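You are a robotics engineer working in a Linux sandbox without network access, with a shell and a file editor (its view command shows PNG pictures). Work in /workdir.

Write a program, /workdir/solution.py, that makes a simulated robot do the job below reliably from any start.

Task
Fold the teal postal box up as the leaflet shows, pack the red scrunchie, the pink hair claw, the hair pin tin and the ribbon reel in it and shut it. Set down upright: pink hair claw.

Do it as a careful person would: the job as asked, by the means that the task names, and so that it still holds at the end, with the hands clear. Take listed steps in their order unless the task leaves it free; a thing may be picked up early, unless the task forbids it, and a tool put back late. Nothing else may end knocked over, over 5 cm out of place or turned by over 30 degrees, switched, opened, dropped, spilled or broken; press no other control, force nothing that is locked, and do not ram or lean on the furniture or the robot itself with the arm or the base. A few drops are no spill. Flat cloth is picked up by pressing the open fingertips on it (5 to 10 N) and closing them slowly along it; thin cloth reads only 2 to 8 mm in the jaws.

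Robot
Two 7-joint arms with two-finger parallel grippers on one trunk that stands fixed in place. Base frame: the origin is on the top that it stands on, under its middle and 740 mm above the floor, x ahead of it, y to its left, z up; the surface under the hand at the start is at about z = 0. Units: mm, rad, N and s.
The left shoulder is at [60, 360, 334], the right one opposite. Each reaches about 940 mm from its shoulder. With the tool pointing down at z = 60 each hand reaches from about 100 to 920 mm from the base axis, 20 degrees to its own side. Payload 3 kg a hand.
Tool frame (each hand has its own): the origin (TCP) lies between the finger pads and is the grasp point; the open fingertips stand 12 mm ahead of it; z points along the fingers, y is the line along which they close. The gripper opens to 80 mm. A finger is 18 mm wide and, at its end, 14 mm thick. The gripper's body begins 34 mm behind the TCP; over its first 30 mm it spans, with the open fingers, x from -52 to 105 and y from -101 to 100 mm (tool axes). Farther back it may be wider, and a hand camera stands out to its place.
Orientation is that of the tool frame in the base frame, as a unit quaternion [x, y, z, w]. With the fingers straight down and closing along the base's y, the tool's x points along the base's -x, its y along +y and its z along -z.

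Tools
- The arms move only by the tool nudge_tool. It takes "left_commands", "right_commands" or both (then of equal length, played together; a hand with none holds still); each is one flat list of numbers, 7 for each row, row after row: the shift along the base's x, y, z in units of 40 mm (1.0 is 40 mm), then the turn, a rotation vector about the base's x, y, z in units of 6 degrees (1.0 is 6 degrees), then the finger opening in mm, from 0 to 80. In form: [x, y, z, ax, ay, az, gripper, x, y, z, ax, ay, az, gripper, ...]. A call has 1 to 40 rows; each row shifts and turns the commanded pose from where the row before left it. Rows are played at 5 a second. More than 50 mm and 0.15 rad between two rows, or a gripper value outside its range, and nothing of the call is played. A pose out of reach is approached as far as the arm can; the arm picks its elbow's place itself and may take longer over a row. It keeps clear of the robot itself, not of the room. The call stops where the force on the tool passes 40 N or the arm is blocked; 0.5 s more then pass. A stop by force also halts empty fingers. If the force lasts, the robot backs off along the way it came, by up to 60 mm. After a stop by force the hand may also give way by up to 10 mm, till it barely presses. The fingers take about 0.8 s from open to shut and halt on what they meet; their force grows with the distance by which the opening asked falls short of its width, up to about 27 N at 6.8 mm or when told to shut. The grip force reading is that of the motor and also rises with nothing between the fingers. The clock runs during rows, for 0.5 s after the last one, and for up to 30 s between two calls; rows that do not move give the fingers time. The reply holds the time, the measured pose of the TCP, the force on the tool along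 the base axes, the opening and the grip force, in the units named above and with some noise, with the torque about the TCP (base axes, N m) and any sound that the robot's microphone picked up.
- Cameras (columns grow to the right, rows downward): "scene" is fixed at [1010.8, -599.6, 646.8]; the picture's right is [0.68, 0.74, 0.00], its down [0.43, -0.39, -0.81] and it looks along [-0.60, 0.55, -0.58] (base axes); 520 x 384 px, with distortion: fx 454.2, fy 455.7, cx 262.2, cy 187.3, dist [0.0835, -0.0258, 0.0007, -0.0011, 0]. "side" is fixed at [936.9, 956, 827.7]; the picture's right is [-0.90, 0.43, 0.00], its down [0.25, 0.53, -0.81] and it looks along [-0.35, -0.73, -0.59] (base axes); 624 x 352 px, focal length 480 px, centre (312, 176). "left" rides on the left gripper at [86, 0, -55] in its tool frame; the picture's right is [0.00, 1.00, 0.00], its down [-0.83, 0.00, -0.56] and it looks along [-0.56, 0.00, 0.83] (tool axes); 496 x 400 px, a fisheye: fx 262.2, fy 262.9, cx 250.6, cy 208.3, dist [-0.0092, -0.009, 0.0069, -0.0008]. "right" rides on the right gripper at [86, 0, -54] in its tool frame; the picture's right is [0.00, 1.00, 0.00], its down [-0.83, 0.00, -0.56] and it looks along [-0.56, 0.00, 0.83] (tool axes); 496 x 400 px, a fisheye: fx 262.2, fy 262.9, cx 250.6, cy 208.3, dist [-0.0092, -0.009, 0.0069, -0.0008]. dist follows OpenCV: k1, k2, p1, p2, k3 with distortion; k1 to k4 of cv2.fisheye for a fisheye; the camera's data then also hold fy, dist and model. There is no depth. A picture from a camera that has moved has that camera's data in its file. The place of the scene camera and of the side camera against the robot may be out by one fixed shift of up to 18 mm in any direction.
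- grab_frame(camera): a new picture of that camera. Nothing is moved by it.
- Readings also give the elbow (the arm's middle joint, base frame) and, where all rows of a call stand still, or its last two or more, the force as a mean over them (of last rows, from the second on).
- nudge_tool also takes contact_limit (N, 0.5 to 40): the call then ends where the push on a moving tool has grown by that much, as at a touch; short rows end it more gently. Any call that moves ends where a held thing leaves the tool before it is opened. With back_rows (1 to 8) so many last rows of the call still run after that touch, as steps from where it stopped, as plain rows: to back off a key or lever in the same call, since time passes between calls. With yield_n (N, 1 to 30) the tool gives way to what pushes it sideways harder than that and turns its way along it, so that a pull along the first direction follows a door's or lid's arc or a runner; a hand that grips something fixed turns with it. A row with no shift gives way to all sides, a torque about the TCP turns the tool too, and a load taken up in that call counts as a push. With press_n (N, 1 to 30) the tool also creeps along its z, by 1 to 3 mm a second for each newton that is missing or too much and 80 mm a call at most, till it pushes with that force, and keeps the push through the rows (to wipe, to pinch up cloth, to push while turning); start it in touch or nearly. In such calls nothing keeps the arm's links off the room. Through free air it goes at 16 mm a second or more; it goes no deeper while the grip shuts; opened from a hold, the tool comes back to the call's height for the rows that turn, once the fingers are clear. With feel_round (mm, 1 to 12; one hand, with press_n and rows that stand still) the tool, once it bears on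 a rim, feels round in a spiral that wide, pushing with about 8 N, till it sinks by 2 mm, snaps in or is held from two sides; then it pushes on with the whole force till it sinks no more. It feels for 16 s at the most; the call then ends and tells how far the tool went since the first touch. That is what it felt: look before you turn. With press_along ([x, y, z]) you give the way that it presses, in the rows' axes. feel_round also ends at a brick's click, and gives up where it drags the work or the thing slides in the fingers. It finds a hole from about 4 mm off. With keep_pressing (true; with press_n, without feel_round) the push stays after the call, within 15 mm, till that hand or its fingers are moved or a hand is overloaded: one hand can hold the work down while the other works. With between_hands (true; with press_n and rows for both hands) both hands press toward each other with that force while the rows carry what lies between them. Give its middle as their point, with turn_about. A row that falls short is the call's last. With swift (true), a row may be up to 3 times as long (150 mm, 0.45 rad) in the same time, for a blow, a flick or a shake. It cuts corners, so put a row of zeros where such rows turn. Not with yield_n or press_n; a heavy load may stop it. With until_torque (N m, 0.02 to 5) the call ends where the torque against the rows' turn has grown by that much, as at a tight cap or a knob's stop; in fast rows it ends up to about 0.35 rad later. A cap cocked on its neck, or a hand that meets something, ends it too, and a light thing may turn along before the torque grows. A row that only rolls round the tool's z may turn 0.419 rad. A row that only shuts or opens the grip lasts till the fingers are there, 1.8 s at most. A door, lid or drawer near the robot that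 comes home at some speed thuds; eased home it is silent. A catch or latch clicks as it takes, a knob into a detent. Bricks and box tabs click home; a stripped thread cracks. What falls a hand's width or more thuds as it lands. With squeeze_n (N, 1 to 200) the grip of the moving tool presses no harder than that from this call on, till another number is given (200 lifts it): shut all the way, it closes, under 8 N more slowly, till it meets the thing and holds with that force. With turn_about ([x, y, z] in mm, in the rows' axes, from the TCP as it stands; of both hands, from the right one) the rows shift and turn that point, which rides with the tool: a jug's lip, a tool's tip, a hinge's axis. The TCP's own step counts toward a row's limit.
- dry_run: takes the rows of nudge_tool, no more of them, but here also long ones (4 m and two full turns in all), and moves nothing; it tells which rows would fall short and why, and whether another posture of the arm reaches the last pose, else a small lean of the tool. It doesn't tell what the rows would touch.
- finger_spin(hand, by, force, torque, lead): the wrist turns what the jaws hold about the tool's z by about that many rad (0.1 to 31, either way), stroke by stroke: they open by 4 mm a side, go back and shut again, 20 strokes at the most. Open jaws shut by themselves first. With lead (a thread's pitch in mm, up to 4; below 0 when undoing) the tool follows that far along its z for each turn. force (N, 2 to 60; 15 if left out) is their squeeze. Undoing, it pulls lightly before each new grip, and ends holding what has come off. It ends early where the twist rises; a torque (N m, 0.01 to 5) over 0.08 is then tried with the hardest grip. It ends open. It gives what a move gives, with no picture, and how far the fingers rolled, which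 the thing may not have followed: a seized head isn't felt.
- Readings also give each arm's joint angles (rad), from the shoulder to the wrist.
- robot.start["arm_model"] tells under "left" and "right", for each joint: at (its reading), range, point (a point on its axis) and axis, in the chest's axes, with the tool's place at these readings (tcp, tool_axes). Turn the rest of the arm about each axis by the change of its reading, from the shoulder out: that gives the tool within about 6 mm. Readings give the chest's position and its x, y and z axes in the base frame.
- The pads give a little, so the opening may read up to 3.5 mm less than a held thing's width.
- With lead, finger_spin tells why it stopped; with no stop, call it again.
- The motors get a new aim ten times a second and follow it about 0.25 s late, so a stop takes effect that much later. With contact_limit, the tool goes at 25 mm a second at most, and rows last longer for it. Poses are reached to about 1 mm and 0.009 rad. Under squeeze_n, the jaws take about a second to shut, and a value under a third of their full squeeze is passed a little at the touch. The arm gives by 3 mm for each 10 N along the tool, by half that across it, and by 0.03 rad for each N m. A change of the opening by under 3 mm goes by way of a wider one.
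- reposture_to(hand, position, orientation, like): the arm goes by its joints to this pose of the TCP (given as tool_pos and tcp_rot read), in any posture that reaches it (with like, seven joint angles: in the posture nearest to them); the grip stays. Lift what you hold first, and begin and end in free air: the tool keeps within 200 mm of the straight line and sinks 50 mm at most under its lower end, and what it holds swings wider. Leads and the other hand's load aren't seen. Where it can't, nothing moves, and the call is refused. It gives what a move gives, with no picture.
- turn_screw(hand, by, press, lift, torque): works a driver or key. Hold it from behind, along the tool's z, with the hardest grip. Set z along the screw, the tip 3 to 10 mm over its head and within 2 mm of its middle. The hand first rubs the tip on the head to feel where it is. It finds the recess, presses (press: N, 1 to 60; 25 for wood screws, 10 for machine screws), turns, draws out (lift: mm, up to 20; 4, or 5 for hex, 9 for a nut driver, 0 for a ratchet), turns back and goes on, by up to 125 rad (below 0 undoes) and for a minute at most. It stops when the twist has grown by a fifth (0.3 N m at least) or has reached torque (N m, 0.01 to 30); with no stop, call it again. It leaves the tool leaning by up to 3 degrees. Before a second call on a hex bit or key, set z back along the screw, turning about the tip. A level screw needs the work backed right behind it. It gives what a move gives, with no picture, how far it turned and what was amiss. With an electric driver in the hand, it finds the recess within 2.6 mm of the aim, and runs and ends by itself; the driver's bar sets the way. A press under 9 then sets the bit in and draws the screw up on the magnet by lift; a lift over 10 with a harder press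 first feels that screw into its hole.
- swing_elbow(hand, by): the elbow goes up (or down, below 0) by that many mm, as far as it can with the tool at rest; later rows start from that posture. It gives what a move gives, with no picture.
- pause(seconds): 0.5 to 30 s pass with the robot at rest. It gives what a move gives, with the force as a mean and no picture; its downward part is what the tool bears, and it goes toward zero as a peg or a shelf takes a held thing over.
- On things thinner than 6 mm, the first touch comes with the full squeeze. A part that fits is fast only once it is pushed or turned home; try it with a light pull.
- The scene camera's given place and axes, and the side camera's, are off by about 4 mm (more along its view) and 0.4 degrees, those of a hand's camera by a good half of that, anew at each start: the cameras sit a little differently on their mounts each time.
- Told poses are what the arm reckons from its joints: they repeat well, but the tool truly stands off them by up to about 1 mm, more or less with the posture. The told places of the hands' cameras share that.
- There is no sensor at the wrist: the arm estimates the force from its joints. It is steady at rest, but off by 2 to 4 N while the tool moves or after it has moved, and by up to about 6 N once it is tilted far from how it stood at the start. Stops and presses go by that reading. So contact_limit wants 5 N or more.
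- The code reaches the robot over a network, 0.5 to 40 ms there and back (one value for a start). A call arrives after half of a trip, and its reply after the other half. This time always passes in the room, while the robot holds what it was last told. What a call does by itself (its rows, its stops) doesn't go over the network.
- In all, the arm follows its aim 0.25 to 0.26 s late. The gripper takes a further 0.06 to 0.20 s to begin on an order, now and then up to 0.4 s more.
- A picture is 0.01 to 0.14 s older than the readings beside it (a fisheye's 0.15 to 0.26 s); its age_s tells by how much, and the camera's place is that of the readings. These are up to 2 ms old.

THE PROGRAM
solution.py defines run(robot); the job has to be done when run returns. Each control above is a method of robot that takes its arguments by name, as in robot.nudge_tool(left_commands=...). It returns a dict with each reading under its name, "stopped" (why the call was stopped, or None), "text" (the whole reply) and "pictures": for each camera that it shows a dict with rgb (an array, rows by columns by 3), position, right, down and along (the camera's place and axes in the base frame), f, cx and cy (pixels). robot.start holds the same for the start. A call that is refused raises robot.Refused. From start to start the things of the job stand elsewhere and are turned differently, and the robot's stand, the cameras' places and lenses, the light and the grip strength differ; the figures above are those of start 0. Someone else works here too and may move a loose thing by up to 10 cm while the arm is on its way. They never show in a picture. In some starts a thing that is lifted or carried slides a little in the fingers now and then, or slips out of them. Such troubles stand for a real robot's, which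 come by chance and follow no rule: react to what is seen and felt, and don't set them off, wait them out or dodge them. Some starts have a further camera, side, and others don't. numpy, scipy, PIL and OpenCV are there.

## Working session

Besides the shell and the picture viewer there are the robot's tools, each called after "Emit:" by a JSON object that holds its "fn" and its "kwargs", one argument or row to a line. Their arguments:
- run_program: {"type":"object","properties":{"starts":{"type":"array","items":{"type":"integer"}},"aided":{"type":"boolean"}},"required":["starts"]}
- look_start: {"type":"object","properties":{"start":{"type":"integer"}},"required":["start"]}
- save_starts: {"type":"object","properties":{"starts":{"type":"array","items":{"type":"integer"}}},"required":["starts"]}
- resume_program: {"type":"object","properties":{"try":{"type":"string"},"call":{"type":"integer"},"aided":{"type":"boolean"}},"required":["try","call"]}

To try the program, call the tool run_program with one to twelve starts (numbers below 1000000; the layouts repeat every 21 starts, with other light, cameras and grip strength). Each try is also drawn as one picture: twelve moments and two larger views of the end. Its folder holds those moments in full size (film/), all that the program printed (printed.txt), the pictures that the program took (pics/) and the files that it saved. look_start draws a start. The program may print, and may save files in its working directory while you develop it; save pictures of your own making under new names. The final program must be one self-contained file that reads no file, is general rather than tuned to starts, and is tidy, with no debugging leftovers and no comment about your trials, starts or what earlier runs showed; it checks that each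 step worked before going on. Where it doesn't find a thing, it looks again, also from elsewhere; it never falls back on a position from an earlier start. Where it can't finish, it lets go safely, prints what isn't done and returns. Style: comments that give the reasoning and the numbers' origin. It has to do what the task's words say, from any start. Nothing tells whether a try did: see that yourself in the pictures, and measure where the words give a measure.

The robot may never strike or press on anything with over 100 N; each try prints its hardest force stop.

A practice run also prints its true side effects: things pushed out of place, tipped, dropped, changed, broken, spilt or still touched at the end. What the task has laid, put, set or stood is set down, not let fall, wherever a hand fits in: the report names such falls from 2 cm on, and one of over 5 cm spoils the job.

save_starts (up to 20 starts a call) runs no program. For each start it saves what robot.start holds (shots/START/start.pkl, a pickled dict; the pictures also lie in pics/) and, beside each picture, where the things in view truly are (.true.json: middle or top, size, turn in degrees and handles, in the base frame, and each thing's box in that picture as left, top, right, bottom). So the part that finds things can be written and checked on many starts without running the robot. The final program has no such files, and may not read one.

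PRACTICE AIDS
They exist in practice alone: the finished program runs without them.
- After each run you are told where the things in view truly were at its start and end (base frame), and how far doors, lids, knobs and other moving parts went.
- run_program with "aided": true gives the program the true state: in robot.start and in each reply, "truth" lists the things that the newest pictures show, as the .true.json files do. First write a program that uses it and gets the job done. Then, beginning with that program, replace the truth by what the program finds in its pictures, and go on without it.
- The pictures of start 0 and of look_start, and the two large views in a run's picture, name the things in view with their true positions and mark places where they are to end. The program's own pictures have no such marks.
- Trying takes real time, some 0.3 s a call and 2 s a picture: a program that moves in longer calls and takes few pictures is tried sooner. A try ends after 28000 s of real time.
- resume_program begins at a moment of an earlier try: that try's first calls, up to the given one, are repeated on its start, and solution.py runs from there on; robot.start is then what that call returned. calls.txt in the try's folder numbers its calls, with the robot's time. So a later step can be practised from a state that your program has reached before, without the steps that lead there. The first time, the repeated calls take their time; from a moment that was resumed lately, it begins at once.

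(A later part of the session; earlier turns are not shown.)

```bash
cd /workdir && cat src/20_vision.py src/30_goods.py
```

```text
def sample(image, pixels):
    """The image at these (column, row) points, 0 outside it."""
    return ndimage.map_coordinates(image, [pixels[..., 1], pixels[..., 0]], order=1)


class View:
    """A picture of a hand's fisheye camera.

    mount is the camera's error on its bracket: a shift (mm) and a turn (degrees) in its own axes. All views of a
    hand share the one array, so calibrating it corrects the earlier ones too.
    """

    def __init__(self, picture, mount):
        self.picture, self.mount = picture, mount
        self.rgb = cv2.GaussianBlur(picture["rgb"].astype(np.float32), (0, 0), 0.7)
        self.focal = np.array([picture["f"], picture["fy"]])
        self.centre = np.array([picture["cx"], picture["cy"]])
        self.angle = np.linspace(0, 1.4, 500)
        self.radius = self.angle * np.polyval([*picture["dist"][::-1], 1], self.angle ** 2)
        red, green, blue = np.moveaxis(self.rgb, 2, 0)
        # Colours are taken as shares of the brightness, which frees them of exposure and shadows; the 20 damps
        # the grain in dark parts. The board is then near 0.45, grey things near 0 and the table near -0.2.
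        self.brightness = self.rgb.max(2) + 20
        self.teal = (green - red) / self.brightness
        self.board = (self.teal > 0.17) & (np.abs(blue - green) < 0.6 * (green - red))
        self.wood = ((red - blue) / self.brightness > 0.17) & (3 * (green - blue) > red - blue) & (red >= green)

    def camera(self):
        axes = np.column_stack([self.picture[key] for key in ("right", "down", "along")])
        return (self.picture["position"] + axes @ self.mount[:3],
                axes @ Rotation.from_rotvec(self.mount[3:], degrees=True).as_matrix())

    def project(self, points):
        position, axes = self.camera()
        local = (points - position) @ axes
        off_axis = np.linalg.norm(local[..., :2], axis=-1, keepdims=True) + 1e-9
        radius = np.interp(np.arctan2(off_axis, local[..., 2:]), self.angle, self.radius)
        return self.centre + self.focal * local[..., :2] * radius / off_axis

    def on_level(self, pixels, z):
        """Where the rays of these pixels meet the level z."""
        position, axes = self.camera()
        flat = (np.asarray(pixels, float) - self.centre) / self.focal
        radius = np.linalg.norm(flat, axis=-1, keepdims=True) + 1e-9
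        angle = np.interp(radius, self.radius, self.angle)
        rays = np.concatenate([flat / radius * np.sin(angle), np.cos(angle)], -1) @ axes.T
        return position + rays * (z - position[2]) / np.minimum(rays[..., 2:], -1e-3)

    def silhouette(self, outlines):
        mask = np.zeros(self.board.shape, np.uint8)
        for outline in outlines:
            cv2.fillPoly(mask, [np.round(self.project(outline) * 16).astype(np.int32)], 1, shift=4)
        return mask.astype(np.float32)

    def evidence(self):
        """1 where the board shows, -1 where the table does, 0 where something may hide either."""
        return self.board.astype(np.float32) - self.wood


CELL = 5.0
GRID = np.stack(np.meshgrid(np.arange(-400, 1300, CELL), np.arange(-1100, 1100, CELL), [0.0], indexing="ij"),
                -1)[:, :, 0]


def cells(points):
    """Points of the table as (column, row) in maps that are laid out like GRID."""
    return ((np.asarray(points)[..., :2] - GRID[0, 0, :2]) / CELL)[..., ::-1]


def search_box(views, angles, headings, guess=None):
    """The pose, to a cell, in which the box covers the most board and the least table."""
    seen = np.clip(sum(sample(view.evidence(), view.project(GRID)) for view in views), -1, 1)
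    half, best = int(400 / CELL), (-np.inf, None)
    for heading in headings:
        frame = Frame(guess.origin if guess else (0, 0), heading)
        stencil = np.zeros((2 * half + 1,) * 2, np.float32)
        for outline, _ in folded(angles):
            # What stands up hides the table beyond it, as seen from the camera.
            cast = views[0].on_level(views[0].project(frame.place(outline)), 0) if guess else frame.place(outline)
            cv2.fillPoly(stencil, [np.round(cells(cast) - cells(frame.origin) + half).astype(np.int32)], 1)
        _, score, _, (column, row) = cv2.minMaxLoc(cv2.matchTemplate(seen, stencil, cv2.TM_CCORR))
        if score > best[0]:
            best = (score, BoxFrame(GRID[row + half, column + half], heading))
    return best[1]


def search_angle(view, box, angles, name, choices):
    """The crease angle that fits the picture best. Folded over its own board, a panel no longer changes the
    silhouette, so near ties go to the angle that was expected."""
    evidence = view.evidence()

    def score(angle):
        mask = view.silhouette([box.place(outline) for outline, _ in folded({**angles, name: angle})])
        return (mask * evidence).sum() - abs(angle - angles[name])

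    return float(max(choices, key=score))


def match_edges(view, box, angles, reach):
    """Pairs points of the box's silhouette with the board's edge in the picture, within reach pixels across it.

    Returns their indices, the face of the board (1 or -1) that the camera sees there, the outward normals,
    the edge's pixels, and how many of the points were not hidden by a hand.
    """
    shapes = folded(angles)
    rings = [view.project(box.place(outline)) for outline, _ in shapes]
    mask = view.silhouette([box.place(outline) for outline, _ in shapes])
    pixels = np.vstack(rings)
    normals = np.vstack([np.roll(ring, -1, 0) - np.roll(ring, 1, 0) for ring in rings])[:, ::-1] * (1, -1)
    normals /= np.linalg.norm(normals, axis=1, keepdims=True) + 1e-9
    inward = sample(mask, pixels - 2 * normals) - sample(mask, pixels + 2 * normals)
    normals *= np.sign(inward)[:, None]
    # The slits between panels are too narrow to give a clean edge.
    clear = sample(mask, pixels + 4 * normals) + sample(mask, pixels + 7 * normals) == 0
    inside = ((pixels > 8) & (pixels < np.array(mask.shape[::-1]) - 8)).all(1)
    index = np.flatnonzero((np.abs(inward) > 0.8) & clear & inside)
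    to_face = np.vstack([view.project(box.place(outline + normal * BOARD / 2)) for outline, normal in shapes]) - pixels
    eye = box.local(view.camera()[0])
    faces = np.sign(np.concatenate([(eye - outline) @ normal for outline, normal in shapes]))[index, None]
    pixels, normals = pixels[index] + faces * to_face[index], normals[index]

    steps = np.arange(-reach - 3, reach + 3.1, 0.5)
    lines = pixels[:, None] + steps[:, None] * normals[:, None]
    board = sample(view.board.astype(np.float32), lines)
    colour = sample(view.teal * view.brightness, lines)
    drop = colour[:, :-2] - colour[:, 2:]
    before, top, after = drop[:, 3:-5], drop[:, 4:-4], drop[:, 5:-3]
    # An edge is a steepest drop in colour with board 2.5 pixels before it and none as far after it.
    edge = (top > np.maximum(before, 2)) & (top >= after) & (board[:, :-10] > 0.5) & (board[:, 10:] < 0.5)
    offsets = np.where(edge, steps[5:-5] + 0.25 * (after - before) / np.maximum(2 * top - before - after, 1e-6), 1e3)
    offset, found = offsets[np.arange(len(index)), np.abs(offsets).argmin(1)], edge.any(1)
    shown = found | (sample(np.abs(view.evidence()), pixels[:, None] + [[-7], [-4]] * normals[:, None]).min(1) > 0.5)
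    return index[found], faces[found], normals[found], (pixels + offset[:, None] * normals)[found], shown.sum()


def fit_box(views, box, angles, mounts=(), loose=()):
    """Fits the pose, the bent creases and, if given, the cameras' mounts to the board's edges.

    Creases given as just 0 or 90 are flat or locked and stay so; of the loose ones little is known. Returns the
    pose, the angles and, for each view, the share of the silhouette that lies on an edge.
    """
    names = [name for name in angles if angles[name] not in (0, 90) or name in loose]
    expected = np.r_[box.origin[:2], box.heading, [angles[name] for name in names], np.zeros(6 * len(mounts))]
    # The mounts are good to about 2.5 mm and 0.25 degrees by the robot's data.
    doubt = np.r_[10, 10, 10, [40 if name in loose else 5 for name in names], [2.5, 2.5, 4, 0.25, 0.25, 0.25] * len(mounts)]

    def unpack(values):
        for mount, part in zip(mounts, values[3 + len(names):].reshape(-1, 6)):
            mount[:] = part
        return BoxFrame(values[:2], values[2]), {**angles, **dict(zip(names, values[3:]))}

    def misses(values):
        frame, bent = unpack(values)
        shapes = folded(bent)
        middle = np.vstack([outline for outline, _ in shapes])
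        across = np.vstack([np.tile(normal * BOARD / 2, (len(outline), 1)) for outline, normal in shapes])
        return [((view.project(frame.place(middle[index] + faces * across[index])) - edge) * normals).sum(1)
                for view, (index, faces, normals, edge, _) in zip(views, matches)]

    values = expected.copy()
    for reach in (24, 16, 10, 6, 4, 3, 2, 2):
        matches = [match_edges(view, *unpack(values), reach) for view in views]
        miss = np.concatenate(misses(values))
        slopes = np.column_stack([np.concatenate(misses(values + 0.01 * e)) - miss for e in np.eye(len(values))]) / 0.01
        change = np.zeros(len(values))
        for _ in range(6):
            # Neighbouring points err together, so each counts for little; far misses are other edges.
            weight = 0.3 / (1 + ((miss + slopes @ change) / (0.3 * reach)) ** 2) ** 2
            change = -np.linalg.solve(slopes.T * weight @ slopes + np.diag(doubt ** -2),
                                      slopes.T * weight @ miss + (values - expected) / doubt ** 2)
        values += change
    # On an edge means within 1.5 pixels of it or, from close by, within as many as 1.3 mm make.
    shares = [(np.abs(miss) < max(1.5, 1.3 * view.focal[0] / view.camera()[0][2])).sum() / max(match[-1], 60)
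              for view, miss, match in zip(views, misses(values), matches)]
    return (*unpack(values), shares)


# The leaflet's stand: 420 mm wide and 193 deep; its face rises at 60 degrees from the front foot (v = -96.5) to the
# top edge. Its ten drawings are the landmarks, given across the face and up its slope.
LEAFLET_HALF = np.array([210.0, 96.5])
LEAFLET_TOP = np.array([0.0, 56.5, 265.0])
DRAWINGS = np.array([(across, -96.5 + up * cos(60), up * sin(60)) for across, up in (
    (-157, 220), (-51, 230), (52, 232), (151, 239), (-155, 138), (-53, 140), (57, 140), (152, 145),
    (-102, 52), (102, 52))])


def find_leaflet(views):
    """The leaflet's frame, from the teal spots that lie as its drawings do, or None."""
    spots, seen_in = [], []
    for number, view in enumerate(views):
        # The pale drawings differ little from the paper, whose tint follows the light: try three thresholds.
        for threshold in (0.03, 0.08, 0.14):
            mask = cv2.morphologyEx((view.teal > threshold).astype(np.uint8), cv2.MORPH_OPEN, np.ones((3, 3)))
            _, _, stats, middles = cv2.connectedComponentsWithStats(mask)
            for middle in middles[(stats[:, 4] > 60) & (stats[:, 4] < 6000)]:
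                spots.append([complex(*view.on_level(middle, z)[:2]) for z in DRAWINGS[:, 2]])
                seen_in.append(number)
    if not spots:
        return None
    spots, seen_in = np.array(spots), np.array(seen_in)
    marks = DRAWINGS[:, 0] + 1j * DRAWINGS[:, 1]
    best = (0, None)
    for heading in range(0, 360, 3):
        # Each pairing of a spot with a drawing votes for a centre; a drawing has one vote in each view.
        votes = spots - marks * np.exp(1j * np.radians(heading))
        near = np.abs(votes - votes[:, 4:].reshape(-1, 1, 1)) < 13
        count = sum(near[:, seen_in == number].any(1).sum(1) for number in set(seen_in))
        if count.max() > best[0]:
            best = (count.max(), near[count.argmax()])
    if best[1].any(0).sum() < 6:
        return None
    seen, known = spots[best[1]], marks[np.nonzero(best[1])[1]]
    heading = np.angle(np.vdot(known - known.mean(), seen - seen.mean()))
    centre = seen.mean() - known.mean() * np.exp(1j * heading)
    return Frame((centre.real, centre.imag), np.degrees(heading))


def behind_leaflet(leaflet, eye, points):
    """Which of these points the leaflet's face hides from the eye."""
    eye, normal = leaflet.local(eye), np.array([0, -sin(60), cos(60)])
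    rays = leaflet.local(points) - eye
    share = (LEAFLET_TOP - eye) @ normal / (rays @ normal)
    met = eye + share[..., None] * rays
    return (share > 0) & (share < 1) & (np.abs(met[..., 0]) < LEAFLET_HALF[0]) & (met[..., 2] < LEAFLET_TOP[2])


SCRUNCHIE, CLAW, TIN, REEL = "red scrunchie", "pink hair claw", "hair pin tin", "ribbon reel"
# For each good: the height over the table of the part that is looked for (its middle, or the top of tin and reel),
# and its width between the fingers.
GOODS = {REEL: (25, 46), TIN: (23, 46), SCRUNCHIE: (15, 60), CLAW: (20, 24)}
FINE = 1.5


def ring(inner, outer):
    """A stencil of the points between two radii, in cells of FINE mm."""
    steps = FINE * np.arange(-int(outer / FINE), int(outer / FINE) + 1)
    radius = np.hypot(steps, steps[:, None])
    return ((radius >= inner) & (radius <= outer)).astype(np.uint8)


def mean_over(image, stencil):
    return cv2.filter2D(image.astype(np.float32), -1, stencil / stencil.sum())


def likeness(name, rgb):
    """For a picture redrawn as from straight above: how well the good fits each point (about 1 where it lies),
    and which points may belong to it."""
    red, green, blue = colour = np.log(rgb + 10)
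    if name == REEL:
        # A white flange, 46 mm across, round a 13 mm hole that is darker by a third or more.
        white = rgb.min(0) + 10
        return 3 * (1 - cv2.dilate(rgb.max(0) + 10, ring(0, 3)) / cv2.erode(white, ring(12, 16))), None
    if name == TIN:
        # A dull olive label, 40 mm across; nearly all round it, what lies beyond is brighter or more teal.
        def around(radius):
            return np.array([np.roll(colour, np.round(radius / FINE * level(angle)[:2]).astype(int), (1, 2))
                             for angle in range(0, 360, 20)])

        olive = (2 * green > red + blue + 0.05) & (np.abs(red - green + 0.03) < 0.2)
        rise = around(25) - around(17)
        contrast = np.maximum(rise.max(1), 0.6 * (rise[:, 1] - rise[:, 0]))
        return 3 * np.sort(contrast, 0)[3] * mean_over(olive, ring(0, 18)), None
    scarlet = (red - green > 0.8) & (blue > green)
    if name == SCRUNCHIE:
        return 1.3 * (mean_over(scarlet, ring(0, 30)) - mean_over(scarlet, ring(36, 44))), scarlet
    # The scrunchie's gloss and its blurred rim are pink too.
    gloss = cv2.dilate((mean_over(scarlet, ring(0, 12)) > 0.45).astype(np.uint8), ring(0, 8))
    pink = (red - green > 0.25) & (blue - green > 0.07) & (red > blue) & (gloss == 0)
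    return 2 * (mean_over(pink, ring(0, 24)) - mean_over(pink, ring(36, 44))), pink


def find_good(view, leaflet, name, near, within):
    """The good's frame, if it shows within that distance of a point. The claw's heading is that of its hinge."""
    steps = np.arange(-within - 45, within + 45, FINE)
    ground = np.stack(np.meshgrid(near[0] + steps, near[1] + steps, [GOODS[name][0]]), -1)[:, :, 0]
    pixels = view.project(ground)
    score, mask = likeness(name, np.array([sample(view.rgb[..., i], pixels) for i in range(3)]))
    # The figures on the leaflet look like the reel's hole. Of two likely spots, the nearer is the likelier.
    distance = np.hypot(steps, steps[:, None])
    score[(distance > within) | behind_leaflet(leaflet, view.camera()[0], ground)] = 0
    if score.max() < 0.5:
        return None
    best = np.where(score >= 0.5, score - distance / 400, -np.inf).argmax()
    apart = np.linalg.norm(ground - ground.reshape(-1, 3)[best], axis=-1)
    if mask is None:
        return Frame(ground[(apart < 8) & (score > 0.7 * score.flat[best])].mean(0), 0)
    shape = cv2.moments(cv2.convexHull(ground[mask & (apart < 42)][:, :2].astype(np.float32)))
    return Frame((shape["m10"] / shape["m00"], shape["m01"] / shape["m00"]),
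                 bearing((shape["mu20"] - shape["mu02"], 2 * shape["mu11"])) / 2)


def find_goods(views, leaflet):
    """Rough places of all goods, or None. Red things lie on the floor too, so the scrunchie counts only with two
    of the others near it; one that is not seen will be looked for from there."""
    best = {}
    for view in views:
        scrunchie = find_good(view, leaflet, SCRUNCHIE, view.camera()[0], 520)
        if scrunchie:
            seen = {name: find_good(view, leaflet, name, scrunchie.origin, 200) for name in GOODS}
            best = max(best, {name: frame for name, frame in seen.items() if frame}, key=len)
    return {name: best.get(name, best[SCRUNCHIE]) for name in GOODS} if len(best) > 2 else None
```

```bash
cd /workdir && cat src/40_bench.py src/80_run.py; cat dev/shim.py dev/head.py
```

```text
GOOD_FIT = 0.5  # the share of the silhouette that must lie on edges
ATTEMPTS = 8
NEAREST_WORK = 400  # nearer to the robot, the two arms are in each other's way
OVER_LID = 245


def patch(u_from, u_to, v_from, v_to):
    """Points 10 mm apart that cover a rectangle."""
    return np.mgrid[u_from:u_to + 1:10, v_from:v_to + 1:10, 0:1].reshape(3, -1).T


class Bench:
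    """Knows where the box and the leaflet are, keeps that up to date, and moves them about the table."""

    def __init__(self, robot):
        self.robot = robot
        self.arms = Arms(robot)
        self.mounts = {hand: np.zeros(6) for hand in HANDS}
        self.box = self.leaflet = self.goods = self.taken = None
        self.angles = {}

    def view(self, hand):
        return View(self.robot.grab_frame(camera=hand)["pictures"][hand], self.mounts[hand])

    def look_round(self, shift=0):
        """Four pictures of the whole table, from well above the leaflet."""
        views = []
        for x, y, z, spin in ((330, 200, 540, 0), (520, 260, 520, -90)):
            self.arms.hover({hand: Pose.for_camera((x + shift, sign * (y + shift), z), sign * spin, 34)
                             for hand, sign in zip(HANDS, (1, -1))}, height=320)
            views += [self.view(hand) for hand in HANDS]
        return views

    def survey(self):
        """Finds the blank and the leaflet, and maps what else stands on the table."""
        for shift in (0, 70, -40):
            views = self.look_round(shift)
            box, _, shares = fit_box(views, search_box(views, {}, range(0, 360, 4)), {}, list(self.mounts.values()))
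            self.leaflet = find_leaflet(views)
            self.goods = self.goods or self.leaflet and find_goods(views, self.leaflet)
            found = {"the flat box": max(shares) > GOOD_FIT, "the leaflet": self.leaflet, "the goods": self.goods}
            if all(found.values()):
                break
        else:
            raise Unfinished("not found: " + ", ".join(what for what in found if not found[what]))
        self.box = box
        free = (sum(sample(view.wood.astype(np.float32), view.project(GRID)) for view in views) > 0.5).astype(np.uint8)
        for outline, _ in folded({}):
            cv2.fillPoly(free, [np.round(cells(box.place(outline))).astype(np.int32)], 1)
        # Gaps under 35 mm are glare on the wood's grain or the rim of the blank.
        self.taken = 1.0 - cv2.morphologyEx(free, cv2.MORPH_CLOSE, np.ones((7, 7)))

    def covered(self, frame, points):
        """How many of these points, given in the frame, are not on free table."""
        return sample(self.taken, cells(frame.place(points))).sum()

    def spin_of(self, hand):
        """The hand's spin in box axes."""
        return (self.arms.aim[hand].spin - bearing(self.box.u)) * self.box.mirror

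    def headroom(self):
        """How high the fingertips must pass over the box."""
        return OVER_LID if "back" in self.angles else 85

    def parked(self, hand):
        """A pose at the hand's own end of the blank, out of the other's way and view."""
        box, end = self.box, FRONT if hand == self.box.front_hand else BACK
        u, out = {0: (20, 320), end: (220, 320), -end: (-20, 390)}[box.skew]
        pose = box.pose((u, 50 + out * end, 130), self.spin_of(hand), opening=self.arms.aim[hand].opening)
        return kept_off(ARM_FEET[hand], pose) if box.origin[0] > NEAREST_WORK - 50 else self.aside(hand)

    def park(self):
        self.arms.hover({hand: self.parked(hand) for hand in HANDS}, self.headroom())

    def aside(self, hand):
        """A pose high on the hand's own side, which leaves the middle of the table to the other."""
        return Pose((430, 4 / 3 * ARM_FEET[hand][1], 400), self.arms.aim[hand].spin, opening=MAX_OPENING)

    def view_box(self, hand, spin, v=40, height=250):
        """A picture from above the box; a lean of 12 degrees brings the edge behind the camera into it."""
        other = HANDS[hand == "left"]
        eye = self.box.pose((0, v, height), spin, 12 * level(spin)[:2], MAX_OPENING)
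        with suppress(OutOfReach):  # a picture from a little short of the place will do
            self.arms.hover({hand: eye, other: self.parked(other)}, self.headroom())
        for each in HANDS:
            self.arms.raise_elbow(each)
        return self.view(hand)

    def measure(self, view, names, *guesses, up_to=120):
        """Fits the box from these first guesses, with a search for the named creases, and keeps the best good fit."""
        fits = []
        for box in guesses:
            angles = dict(self.angles)
            if names:
                box = fit_box([view], box, angles, loose=names)[0]
            for name in names:
                angles[name] = search_angle(view, box, angles, name, range(0, up_to + 1, 4))
            fits.append(fit_box([view], box, angles))
        box, angles, (share,) = max(fits, key=lambda fit: fit[2])
        if share > GOOD_FIT:
            self.box, self.angles = box, angles
        return share > GOOD_FIT

    def look(self, hand, *names, v=40):
        """Measures the box from above, wherever it is by now; if need be from higher up and with the other hand."""
        if self.box.origin[0] < NEAREST_WORK - 50 and not self.angles:
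            return self.survey()
        for eye, height in ((hand, 250), (hand, 400), (HANDS[hand == "left"], 330)):
            view = self.view_box(eye, self.spin_of(eye), v, height)
            headings = self.box.heading + np.arange(-40, 41, 4)
            if self.measure(view, names, self.box, search_box([view], self.angles, headings, self.box)):
                return view if eye == hand else self.view_box(hand, self.spin_of(hand), v)
        raise Unfinished("the box was lost from sight")

    def glance(self, hand, *names, within=12):
        """Measures the box from where the hand is, and breaks the step off if it has been moved."""
        before, up_to = self.box, int(sum(self.angles[name] for name in names)) + 40
        if not self.measure(self.view(hand), names, before, up_to=up_to) or not self.box.near(before, within, 20):
            raise Halted("the box is not where it was")

    def calibrate(self):
        """A camera's error turns with the hand while the blank lies still, so three spins of each tell it."""
        box = self.box
        views = [self.view_box(hand, spin) for hand, spins in ((box.lid_hand, (0, -180, -90)),
                                                               (box.front_hand, (0, 90, 180))) for spin in spins]
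        self.box, _, shares = fit_box(views, box, {}, list(self.mounts.values()))
        return min(shares) > GOOD_FIT

    def let_go(self):
        """Loosens whatever the fingers pinch, lifts both hands, one that holds the board last, and parts them."""
        arms = self.arms
        order = sorted(HANDS, key=lambda hand: arms.holding.pop(hand, 0))
        for hand in order:
            loose = arms.measured(hand).but(opening=min(max(arms.width(hand), 0) + 14, MAX_OPENING))
            with suppress(Halted, self.robot.Refused):
                arms.move(hand, loose.but(UP * 2), loose.but(UP * 6), loose.above(100), step=15, free=True)
        if self.box and np.linalg.norm(arms.aim["left"].tcp - arms.aim["right"].tcp) < 300:
            with suppress(Halted, self.robot.Refused):
                arms.hover({hand: kept_off(ARM_FEET[hand], arms.aim[hand].but(self.box.v * 110 * end))
                            for hand, end in ((self.box.front_hand, FRONT), (self.box.lid_hand, BACK))})

    def insist(self, what, step, *arguments):
        """Runs a step until it reports that it worked; after a stop the hands let go and the box is found anew."""
        broken_off = False
        for _ in range(ATTEMPTS):
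            try:
                if broken_off:
                    self.look(self.box.front_hand)
                    self.park()
                broken_off = False
                if step(*arguments):
                    return
            except Halted as reason:
                print(f"{what}: {reason}")
                broken_off = True
                self.let_go()
        raise Unfinished(f"{what} did not work")

    def drag(self, goal, spots, z=BOARD):
        """Slides the box by pressing on it; spots gives each hand's point and spin in box axes.

        One corner of the shut fingers, trailing the wrist, takes the board along with about 5 % of slip, where a
        flat fingertip judders.
        """
        arms, box = self.arms, self.box
        extra = 1.05 if len(spots) == 1 else 1.2  # two hands lose some of the way to the arms' give
        frames = box.toward(goal, np.linspace(0, extra, 5))
        paths = {}
        for hand, (u, v, spin) in spots.items():
            way = bearing(box.local(goal.place((u, v, 0))) - (u, v, 0))
            start = box.pose((u, v, z), spin, 20 * level(way - wrap(way - spin - 45, 90))[:2], lead=-UP)
            paths[hand] = [start.but(frame.place((u, v, 0)) - box.place((u, v, 0))) for frame in frames]
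        arms.hover({hand: path[0] for hand, path in paths.items()}, height=z + 80)
        arms.play({hand: [path[0].tips_at(z + 12), path[0].tips_at(z + 2.5)] for hand, path in paths.items()})
        for hand in paths:
            arms.press(hand, 10, settle=6)
        arms.play({hand: [pose.but(z=arms.aim[hand].tcp[2]) for pose in path] for hand, path in paths.items()},
                  step=12, settle=1, press_n=10, press_along=[0, 0, -1])

    def work_place(self):
        """Where to fold, and where to put the leaflet meanwhile if it stands there (else None).

        The hands need 240 mm between the leaflet's foot and the middle of the bottom, and free table from 245 mm
        before that middle to 400 mm after it.
        """
        needed = patch(-170, 90, -245, 405)
        heading = self.box.heading + wrap(self.leaflet.heading + 90 - self.box.heading, 180)
        places = [BoxFrame(self.leaflet.place((along, -LEAFLET_HALF[1] - 240, 0)), heading)
                  for along in range(-200, 201, 5)]
        place = min(places, key=lambda p: 10 * self.covered(p, needed) + abs(p.place((0, 85, 0))[1]))
        if place.origin[0] > NEAREST_WORK:
            return place, None
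        # The leaflet faces the robot from the wall, whose window sill overhangs the table's last 40 mm.
        side, wall = self.box.mirror, max(x for x in range(500, 830, 5) if self.covered(
            Frame((x, 0), 0), patch(0, 0, -400, 400)) < 40)
        stands = [Frame((wall - 285, -y * side), 90 + 90 * side) for y in range(330, 531, 10)]
        stand = min(stands, key=lambda s: 10 * self.covered(s, patch(-220, 220, -20, 130)) - abs(s.origin[1]))
        return BoxFrame((wall - 300, side * max(50, 480 - abs(stand.origin[1]))), 90 - 90 * side), stand

    def lid_place(self, place):
        """Rolling the front wall frees some table. Drawn into it, the box has its lid in reach of both hands;
        where the robot stands askew, that takes all the room there is."""
        places = {way: BoxFrame(place.place((0, -way, 0)), place.heading) for way in range(80, 161 if place.skew else 81, 5)}
        return places[min(places, key=lambda way: 10 * self.covered(places[way], patch(-100, 60, -105, -85)) - way)]

    def bring_blank(self, goal):
        """Drags the blank to the work place; from close by the robot, one hand pulls it out by its far side."""
        for _ in range(5):
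            box = self.box
            if box.near(goal, 8, 2):
                return True
            if not box.near(goal, 200, 180):
                self.arms.hover({box.lid_hand: self.aside(box.lid_hand)})
                self.drag(BoxFrame(goal.place((-35, 0, 0)), box.heading), {box.front_hand: (120, 0, 180)})
                self.survey()
            else:
                self.drag(goal, {box.front_hand: (0, -50, 90), box.lid_hand: (-20, 260, -90)})
                self.box = goal
                self.look(box.front_hand)
        return False

    def carry_leaflet(self, goal):
        """Pinches the leaflet by its top edge and carries it just above the table."""
        arms, hand = self.arms, self.box.front_hand
        sign = 1 if hand == "left" else -1

        def grip(frame, up, opening, lift=0):
            # The hand leans with the card, so that the pads lie flat on it.
            slope = frame.way((0, cos(60), sin(60)))
            return Pose(frame.place(LEAFLET_TOP) + up * slope + lift * UP,
                        wrap(frame.heading + 45 * sign, 180) - 45 * sign, 30 * frame.v, opening)

        for _ in range(ATTEMPTS):
            start = self.leaflet
            other = HANDS[hand == "left"]
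            arms.hover({other: self.aside(other), hand: grip(start, 20, 60)}, height=285)
            try:
                arms.move(hand, grip(start, 20, 60), grip(start, -15, 60), grip(start, -15, 0), step=15, settle=2)
                frames = start.toward(goal, np.linspace(0, 1, 30))
                arms.move(hand, grip(start, -15, 0, 10), step=4, carrying=True)
                arms.move(hand, *[grip(frame, -15, 0, 10) for frame in frames], carrying=True)
                arms.move(hand, grip(goal, -15, 0), step=3, settle=1)
            except Halted as reason:
                print(f"carrying the leaflet: {reason}")
            loose = arms.aim[hand].but(opening=60)
            arms.move(hand, loose, loose.but(-35 * loose.axes[:, 2]), step=15, free=True)
            self.leaflet = find_leaflet(self.look_round()) or find_leaflet(self.look_round(70))
            if not self.leaflet:
                break
            if self.leaflet.near(goal, 20, 6):
                return True
        raise Unfinished("the leaflet could not be put in its place")


def plan(job):
    """The steps in their order, each as (what it does, method, arguments)."""
    job.survey()
    home, (place, stand) = job.leaflet, job.work_place()
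    job.plan_packing(job.lid_place(place))
    drawn_up = ("moving the lid into reach", job.tow, job.lid_place(place))
    steps = [
        ("moving the flat box into reach", job.bring_blank, place),
        ("measuring the flat box", job.calibrate),
        ("raising the far side", job.raise_side, FAR),
        ("raising the near side", job.raise_side, NEAR),
        ("folding the front ears", job.fold_ears, FRONT),
        ("folding the back ears", job.fold_ears, BACK),
        ("rolling the front wall", job.roll_front),
        drawn_up,
        ("folding the near wing", job.fold_wing, NEAR),
        drawn_up,
        ("folding the far wing", job.fold_wing, FAR),
        ("folding the flap", job.fold_flap),
        ("raising the back wall", job.raise_back),
    ]
    if place.skew:
        # To shut the lid, each arm has to come from its own end of the box. With the lid off the table, the box
        # has room to turn by 33 degrees before the leaflet.
        square = BoxFrame(place.place((6 - 26 * place.skew, -80, 0)), place.heading - 33 * place.skew * place.mirror)
        steps.append(("turning the box square to the robot", job.tow, square))
    steps += [(f"packing the {name}", job.pack, name) for name in GOODS]
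    steps += [("counting the goods", job.count_goods), ("shutting the lid", job.shut)]
    if stand:
        steps = [("standing the leaflet aside", job.carry_leaflet, stand), *steps,
                 ("moving the box from the leaflet's place", job.clear_place, home),
                 ("putting the leaflet back", job.carry_leaflet, home)]
    return steps


def run(robot):
    job, steps = Packer(robot), [("finding the things, folding, packing and shutting the box",)]
    try:
        steps = plan(job)
        while steps:
            job.insist(*steps[0])
            steps.pop(0)
        print("The box is folded, packed and shut.")
    except (Unfinished, Halted, robot.Refused) as reason:
        job.let_go()
        print(f"Stopped: {reason}. Not done: {'; '.join(step[0] for step in steps)}.")

import builtins, pickle, time
np.set_printoptions(precision=1, suppress=True, linewidth=200)
NAMES=['left side','right side','left front ear','right front ear','left back ear','right back ear','front wall','wall top','inner wall','back wall','lid','left lid wing','right lid wing','lid flap']
SHORT=['LS','RS','LFE','RFE','LBE','RBE','FW','WT','IW','BW','LID','LW','RW','FL']
def log(*a):
    with open('log.txt','a') as f: builtins.print(*a,file=f)
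class Spy:
    def __init__(s,r):
        s.r=r; s.T={}; s.start=r.start; s.Refused=r.Refused; s.n=0; s.last={}; s.hist=[]; s.strict=True; s.bad=0; s.fake=type(r).__name__=='Fake'; s.take(r.start)
    def take(s,d):
        for t in d.get('truth') or []: s.T[t['name'].replace('teal postal box ','')]=t
        N={t['name'].replace('teal postal box ','') for t in d.get('truth') or []}
        if 'lid' in N and 'back wall' not in N and 'teal postal box' in s.T:
            p=true_frame(s.T).local(s.T['lid']['pivot']); s.T['back wall']=dict(now=np.degrees(np.arctan2(p[2]-2*s.T['teal postal box']['centre'][2]+2,p[1]-96.6)),pivot=[0,0,0])
        if d.get('stopped'): log('  STOP',s.n,d['stopped'].replace('(the readings are from after the stop)','').replace('; the commanded pose is now the measured one',''))
        for l in d.get('text','').split('\n'):
            if s.n and l.strip() and not l.startswith(('t:','left_','right_','chest','stopped in','played all','taken','stops so far','left joints','right joints','head pan','every row is','hardest press')) and 'pics/' not in l: log('  TXT',s.n,l[:260])
        if 'left_tool_pos' in d and not s.fake:
            pickle.dump((s.n,{k:v for k,v in d.items() if k not in('pictures','truth')}),open('hist.pkl','ab'))
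        return d
    def __getattr__(s,k):
        f=getattr(s.r,k)
        def g(*a,**kw):
            s.n+=1; d=s.take(f(*a,**kw))
            if 'limit' in str(d.get('stopped')) and 'contact_limit' not in kw and s.strict: raise SystemExit
            s.bad+=('out of reach' in d.get('text','') or bool(d.get('stopped')))
            if s.strict and (s.bad>4 or s.T.get('teal postal box',{}).get('tilt',0)>6): log('ABORT'); raise SystemExit
            return d
        return g
def true_frame(T):
    B=T['teal postal box']; c=np.array(B['centre']); y=np.radians(B['yaw'])
    P=[(0,0,*c[:2])]+[(u,v,*T[n]['pivot'][:2]) for n,u,v in(('left side',-91.6,0),('right side',91.6,0),('front wall',0,-96.5),('back wall',0,96.6)) if n in T and np.hypot(*(np.array(T[n]['pivot'])-c-turn(UP,B['yaw'])@[u,v,0])[:2])<2.5]
    P=np.array(P); a=P[:,0]+1j*P[:,1]; w=P[:,2]+1j*P[:,3]
    r=np.sum((w-w.mean())*np.conj(a-a.mean()))+3300*np.exp(1j*y); r/=abs(r); o=w.mean()-r*a.mean()
    return BoxFrame((o.real,o.imag),np.degrees(np.angle(r)))
def note(job,tag='',full=False):
    s=job.robot
    if s.fake: s.r.mark(tag); return
    d=job.arms.reading; txt=''; fr=getattr(job,'box',None)
    if 'teal postal box' in s.T:
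        fr=true_frame(s.T); A={k:s.T[n]['now'] for k,n in zip(SHORT,NAMES) if n in s.T}
        txt="box %.0f %.0f %.1f"%(*fr.origin[:2],bearing(fr.u))+(' TILT%d'%s.T['teal postal box']['tilt'] if s.T['teal postal box']['tilt'] else '')+' '+' '.join('%s%.0f'%(k,v) for k,v in A.items() if full or abs(v-s.last.get(k,0))>0.9)
        for k,v in A.items():
            if abs(v-s.last.get(k,0))>0.9: s.last[k]=v
    if fr is not None:
        for k,h in(('F',fr.front_hand),('K',fr.lid_hand)):
            txt+=' |%s %.0f %.0f %.1f f %.0f %.0f %.0f g%.0f'%(k,*fr.local(job.arms.measured(h).tip_corners().mean(0)),*job.arms.force(h)@fr.axes,job.arms.width(h))
    log('#%d t%.0f'%(s.n,d['t']),tag,txt)
def snap(job,*cams):
    for c in cams:
        d=job.robot.grab_frame(camera=c)
        if not job.robot.fake: pickle.dump((d['pictures'][c],dict(job.robot.T)),open('s%03d_%s.pkl'%(job.robot.n,c),'wb'))
def tab(job,tag=''):
    if job.robot.fake: return
    T=job.robot.T; f,w,i=[T[n]['now'] for n in('front wall','wall top','inner wall')]; d=lambda a:np.array([-cos(a),sin(a)])
    p=np.array([-96.5,1.5])+49*d(f)+6.8*d(f+w)+50.2*d(f+w+i); h=job.box.front_hand; fr=true_frame(T)
    log('#%d'%job.robot.n,tag,'FW%.1f WT%.1f IW%.1f tab %.1f %.1f'%(f,w,i,*p),'|F %.1f %.1f %.1f f %.0f %.0f %.0f g%.1f %.0fN'%(*fr.local(job.arms.measured(h).tip_corners().mean(0)),*job.arms.force(h)@fr.axes,job.arms.width(h),job.arms.reading[h+'_grasp_force']))

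def true_angles(T,box):
    R,Lf=('right','left')[::box.mirror]; N={'front':'front wall','rim':'wall top','inner':'inner wall','back':'back wall','lid':'lid','flap':'lid flap'}
    for s,w in((1,R),(-1,Lf)): N.update({('side',s):w+' side',('ear',s,-1):w+' front ear',('ear',s,1):w+' back ear',('wing',s):w+' lid wing'})
    return {k:T[n]['now'] for k,n in N.items() if n in T}
def _view(self,hand):
    if self.robot.fake: return None
    p=self.robot.grab_frame(camera=hand)['pictures'][hand]; b=self.box
    pickle.dump((p,dict(self.robot.T),self.mounts[hand].copy(),b and (b.origin,b.heading),dict(self.angles)),open('s%03d_%s.pkl'%(self.robot.n,hand),'wb'))
    return View(p,self.mounts[hand])
Bench.view=_view
_fit=fit_box; _sh=[0]
def fit_box(*a,**k):
    r=_fit(*a,**k); _sh[0]=r[2] if len(a)>3 else _sh[0] if k else max(_sh[0],r[2])
    if len(a)>3: log('  cal',r[0].origin,'%.1f'%r[0].heading,' '.join('%.2f'%x for x in r[2]),*a[3])
    return r
_measure=Bench.measure
def _m(self,view,names,*box,**k):
    import sys
    _sh[0]=[0]; ok=_measure(self,view,names,*box,**k); T=self.robot.T; who=sys._getframe(1).f_code.co_name+':'+sys._getframe(2).f_code.co_name
    txt='#%d t%.0f %s %.2f box %.0f %.0f %.1f'%(self.robot.n,self.arms.reading['t'],who,_sh[0][0],*self.box.origin[:2],wrap(self.box.heading)); A={}
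    if 'teal postal box' in T: f=true_frame(T); A=true_angles(T,f); txt+=' err %.1f %.1f %.1f'%(*f.local(self.box.origin)[:2],wrap(self.box.heading-f.heading))
    log(txt,' '.join('%s %.0f'%(n if isinstance(n,str) else n[0],self.angles[n])+('/%.0f'%A[n] if n in A else '') for n in names),'' if ok else 'BAD'); return ok
Bench.measure=_m
def print(*a): log('PRINT',*a); builtins.print(*a)
def resume(robot,mounts=None):
    job=Job(Spy(robot))
    for c in('scene',): job.robot.grab_frame(camera=c)
    return job
_loc=Packer.locate
def _l(self,name,*a):
    r=_loc(self,name,*a); t=self.robot.T.get(name); g=self.goods[name]
    log('#%d t%.0f'%(self.robot.n,self.arms.reading['t']),name,self.box.local(g.origin)[:2],'moved %.0f'%r,*(('err',g.origin[:2]-t['centre'][:2],'z',t['centre'][2],'tilt',t.get('tilt'),'%.0f'%wrap(g.heading-t['yaw'],180) if name==CLAW else '') if t else ())); return r
Packer.locate=_l
_re=Arms.raise_elbow
def _r(self,hand,*x):
    a=self.reading; _re(self,hand,*x); b=self.reading; k=hand+'_joint angles'
    if a is not b: log('  elbow',self.robot.n,hand,np.array(a[k])[:3],np.array(b[k])[[0,1,2,4]],'%.1fs'%(b['t']-a['t']))
Arms.raise_elbow=_r
_sa=search_angle
def search_angle(v,b,A,name,ch):
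    r=_sa(v,b,A,name,ch)
    if name=='lid': log('  lid search',r)
    return r
Job=globals().get('Job',Packer)
def run(robot):
    job=Job(Spy(robot)); a=job.arms
```

```bash
cd /workdir && cat src/60_pack.py; cat tmp/b3; ls runs | tail -8
```

```text
# With the tips this high they pass over the tray's 12 mm rim, and the palm stays clear of the walls of the box.
GRIP_HEIGHT = 12.5
OVER_WALLS, CARRY_HEIGHT = 58, 72


class Packer(Folder):
    """Takes the goods from the tray to the box."""

    def __init__(self, robot):
        super().__init__(robot)
        self.packer = None  # the hand that packs
        self.corners, self.vacated = {}, []

    def plan_packing(self, box):
        """An arm works best about 400 mm from its foot; under 300 its elbow swings out behind the table. The corners
        farthest from the tray are filled first, so that no good is carried over another."""
        tray = np.mean([good.origin for good in self.goods.values()], 0)
        self.packer = min(HANDS, key=lambda hand: abs(np.linalg.norm(tray - ARM_FEET[hand]) - 400))
        corners = [(u, v, 0) for u in (NEAR, FAR) for v in (FRONT, BACK)]
        self.corners = dict(zip(GOODS, sorted(corners, key=lambda corner: box.local(tray) @ corner)))

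    def eye_on(self, point, spin, height):
        """A pose whose camera is nearly over the point, as far as the arms' feet and the pole leave room for it."""
        pose = Pose(point + 35 * level(spin) + UP * height, spin, opening=MAX_OPENING)
        for hand in 3 * HANDS:
            pose = kept_off(POLE, kept_off(ARM_FEET[hand], pose, 320 if hand == self.packer else 260), 210)
        return pose

    def locate(self, name, spin, height):
        """Looks for a good where it was last, then from higher up and from other sides."""
        last = self.goods[name].origin
        easy = easy_spin(self.packer, last)
        for spin, height, within in ((spin, height, 150), (easy, 260, 250), (easy + 90, 330, 350), (easy - 90, 330, 350)):
            eye = self.eye_on(last, spin, height)
            if not self.arms.reaches(self.packer, eye):
                continue
            self.arms.hover({self.packer: eye}, height=height - TIP_AHEAD)
            if height > 100:
                self.arms.raise_elbow(self.packer)
            good = find_good(self.view(self.packer), self.leaflet, name, last, within)
            if good:
                self.goods[name] = good
                return np.linalg.norm(good.origin - last)
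        raise Unfinished(f"the {name} was not found")

    def room(self, name, low, high):
        """How far the low points stay from the other goods (25 mm in radius), and the high ones from the walls."""
        others = np.array([good.origin for other, good in self.goods.items() if other != name])
        return min(np.linalg.norm((low - others[:, None])[..., :2], axis=-1).min() - 25,
                   np.abs(np.abs(self.box.local(high)[:, :2]).max(1) - 93).min() - 5)

    def choose_grip(self, name):
        """The grip in reach that leaves the fingers the most room, or None if there is none for them. Close to
        the robot the hand has to lean away from it, which it does about the line along which it closes."""
        good, grips = self.goods[name], []
        easy = easy_spin(self.packer, good.origin)
        for spin in good.heading + np.arange(-360, 361, 90 if name == CLAW else 10):
            by_ends = name == CLAW and abs(wrap(spin - good.heading, 180)) > 45
            opening, jaws = 64 if by_ends else min(GOODS[name][1] + 18, 72), Frame(good.origin, spin)
            # A finger is 14 mm thick at its tip and stands out by 26 mm at the height of the walls.
            low, high = [jaws.place([(x, y, 0) for x in (-9, 9) for y in np.linspace(-1, 1, 25) * (opening / 2 + out)])
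                         for out in (FINGER_THICK, 26)]
            room = self.room(name, low, high)
            if room > -2 and abs(spin - easy) < 150:
                grips.append((min(room, 25) - abs(spin - easy) / 10 - 50 * by_ends, spin, opening))
        for lean in (0, 20, 28):
            for _, spin, opening in sorted(grips, reverse=True)[:12]:
                away = np.copysign(lean, (self.box.origin - good.origin) @ level(spin)) * level(spin)
                grip = Pose(good.origin, spin, away, opening).tips_at(GRIP_HEIGHT)
                if self.arms.reaches(self.packer, grip):
                    return grip
        if grips:
            raise Unfinished(f"the {name} is out of reach")
        return None

    def draw_free(self, name):
        """Slides a good that has fallen into a corner out of it. The lower fingertip presses on its top and takes it
        along as the fingers open; the other stays by the wall and keeps the box from following."""
        arms, hand, at = self.arms, self.packer, self.goods[name].origin
        way = max((level(self.box.heading + angle) for angle in range(0, 360, 90)),
                  key=lambda way: self.room(name, [at + 20 * way], [at + 20 * way]))
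        easy = easy_spin(hand, at)
        top = Pose(at + 4 * way, easy + wrap(bearing(way) + 90 - easy, 180), 7 * way).tips_at(GOODS[name][0] + 12)
        arms.move(hand, top.above(OVER_WALLS), top.above(OVER_WALLS), top, step=10, free=True)
        arms.press(hand, 8, settle=12)
        on, across = arms.aim[hand], way * cos(7) - UP * sin(7)
        arms.press(hand, 8, -UP, *[on.but(across * opening / 2, opening=opening) for opening in range(4, 45, 4)])

    def route(self, start, goal):
        """The way up and over to a place. It enters the box across the middle of a wall: in a corner, the fingers
        could not get round a good that had slipped."""
        poses = [start.but(UP * 8), start.above(CARRY_HEIGHT), goal.above(CARRY_HEIGHT)]
        outside, inside = np.abs(self.box.local([start.tcp, goal.tcp])[:, :2])
        if outside.max() > 130 > inside.max():
            gate, axis = self.box.local(poses[-1].tcp) * (0.4, 0.4, 1), outside.argmax()
            gate[axis] = np.copysign(130, self.box.local(start.tcp)[axis])
            poses.insert(2, Pose(self.box.place(gate), goal.spin))
        return poses

    def holds(self, name):
        return self.arms.width(self.packer) > (1 if name == SCRUNCHIE else 10)  # the scrunchie squashes to 2 mm

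    def carry(self, name, grip, goal):
        """Grips a good, carries it over the walls and sets it down. If something is in its way, it is taken back."""
        arms, hand = self.arms, self.packer
        arms.move(hand, grip.above(OVER_WALLS), grip.above(OVER_WALLS), free=True)
        arms.move(hand, grip, step=5, settle=1, contact_limit=12, restarts=0)
        grip, goal = grip.but(opening=0), goal.but(opening=0)
        arms.move(hand, grip, settle=3)
        if not self.holds(name):
            raise Halted("the fingers closed on nothing")
        for place, limit in ((goal, 8), (grip, 15)):
            with suppress(Halted):
                arms.move(hand, *self.route(arms.aim[hand], place), step=25, settle=1, carrying=True)
                arms.move(hand, place, step=4, contact_limit=limit, restarts=0)
            # A good that has slid down in the fingers stands sooner.
            if not self.holds(name) or arms.aim[hand].height() < place.height() + 12:
                break
        mishap = "it slipped out" if not self.holds(name) else "its way was blocked" if place is grip else None
        self.goods[name] = Frame(arms.aim[hand].tcp, arms.aim[hand].spin)
        loose = arms.aim[hand].but(opening=max(arms.width(hand), GOODS[name][1]) + 9)
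        arms.move(hand, loose, loose, loose.but(UP * 15), loose.above(CARRY_HEIGHT), free=True)
        if mishap:
            raise Halted(mishap)

    def inside(self, name):
        """Whether a good lies clear of the strip along the walls into which the wings and the flap come down."""
        return np.abs(self.box.local(self.goods[name].origin)).max() < 78 - max(GOODS[name][1], 46) / 2

    def pack(self, name):
        hand, other = self.packer, HANDS[self.packer == "left"]
        self.look(hand, "back")
        self.arms.hover({other: self.aside(other)})
        for _ in range(5):
            self.locate(name, easy_spin(hand, self.goods[name].origin), 150)
            if self.locate(name, (self.choose_grip(name) or self.arms.aim[hand]).spin, 100) > 10:
                continue
            grip = self.choose_grip(name)
            if not grip:
                self.draw_free(name)
                break
            if grip.lean.any():
                # A leaning hand does not fit into the box: the good first goes where it can be taken upright.
                free = self.vacated[0] if self.vacated else grip.tcp + 80 * unit([*grip.lean, 0])
                self.carry(name, grip, grip.but((free - grip.tcp) * (1, 1, 0)))
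            else:
                u, v, _ = self.corners[name]
                # With the hand across the corner, the fingers open between the neighbours and the walls.
                goal = self.box.pose((36 * u, 36 * v, GRIP_HEIGHT - 1.5), 45 * u * v)
                easy = easy_spin(hand, goal.tcp)
                self.vacated.append(grip.tcp)
                self.carry(name, grip, Pose(goal.tcp, easy + wrap(goal.spin - easy, 180)))
                self.locate(name, self.arms.aim[hand].spin, 100)
                return self.inside(name)
        return False

    def count_goods(self):
        """Looks whether all goods are in the box, and packs again what is not."""
        view = self.look(self.packer, "back")
        seen = {name: find_good(view, self.leaflet, name, self.box.origin, 100) for name in GOODS}
        self.goods.update({name: good for name, good in seen.items() if good})
        missing = [name for name in GOODS if not (seen[name] and self.inside(name))]
        for name in missing:
            self.insist(f"packing the {name} again", self.pack, name)
        return not missing

    def clear_place(self, home):
        """Slides the shut box to the nearest free table that the leaflet does not cross on its way home."""
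        box, outline = self.box, patch(-105, 105, -105, 105)
        way = self.leaflet.toward(home, np.linspace(0, 1, 12))

        def in_the_way(frame, margin):
            points = frame.place(outline)
            return any((np.abs(leaflet.local(points)[:, :2]) < LEAFLET_HALF + margin).all(1).any() for leaflet in way)

        def cost(spot):
            # Within 330 mm of an arm's foot, the hand that slides the box would come under that arm's shoulder.
            cramped = max(0, *(330 - np.linalg.norm(spot.origin - foot) for foot in ARM_FEET.values()))
            return 20 * self.covered(spot, 1.25 * outline) + np.linalg.norm(spot.origin - box.origin) + cramped

        if not in_the_way(box, 5):
            return True
        spots = [BoxFrame(point, box.heading) for point in patch(100, box.origin[0], -520, 520)[::2]]
        goal = min((spot for spot in spots if not in_the_way(spot, 35)), key=cost)
        hand = min(HANDS, key=lambda hand: abs(np.linalg.norm(goal.origin - ARM_FEET[hand]) - 520))
        self.view_box(hand, self.spin_of(hand))
        self.drag(goal, {hand: (0, 0, 90 if hand == box.front_hand else -90)}, z=WALL + BOARD)
        self.box, on_top = goal, self.arms.aim[hand]
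        self.arms.move(hand, on_top.but(UP * 10), Pose(on_top.tcp + UP * 25, on_top.spin), free=True)
        self.look(hand, v=0)
        return False
    job.mounts['left'][:]=[1.442, -0.348, -0.696, -0.002, 0.11, 0.27]
    job.mounts['right'][:]=[0.96, 1.552, -1.129, 0.01, 0.25, -0.174]
    job.box=BoxFrame([526.79, 61.55, 0.0],358.22); job.angles={('side', 1): 84.0, ('side', -1): 77.1, ('ear', 1, -1): 83.4, ('ear', -1, -1): 83.9, ('ear', 1, 1): 86.8, ('ear', -1, 1): 84.2, 'front': 2.0, 'rim': 10.0, 'inner': 10.0}; box=job.box; F,K=box.front_hand,box.lid_hand
    job.robot.strict=False; snap(job,'scene'); job.angles.update(front=20); a.holding[K]=20
    a.hover=lambda *x,_h=a.hover,**k:_h(*x,**k) if 'height' in k else None; job.glance=lambda *x,**k:None
    job.hold=lambda h,p,f=20,brace=None,_h=job.hold:None if brace else _h(h,p,f)
    def follow(path,_f=job.follow,**k):
        for p in path: _f([p],**k); tab(job,str(p))
    job.follow=follow; job.rock_palm=lambda _r=job.rock_palm:(_r(),tab(job,'rock'))
    job.roll_front(); tab(job,'end')
092_start13
093_start43
093_start44
093_start45
093_start50
093_start6
093_start61
094_start45
```

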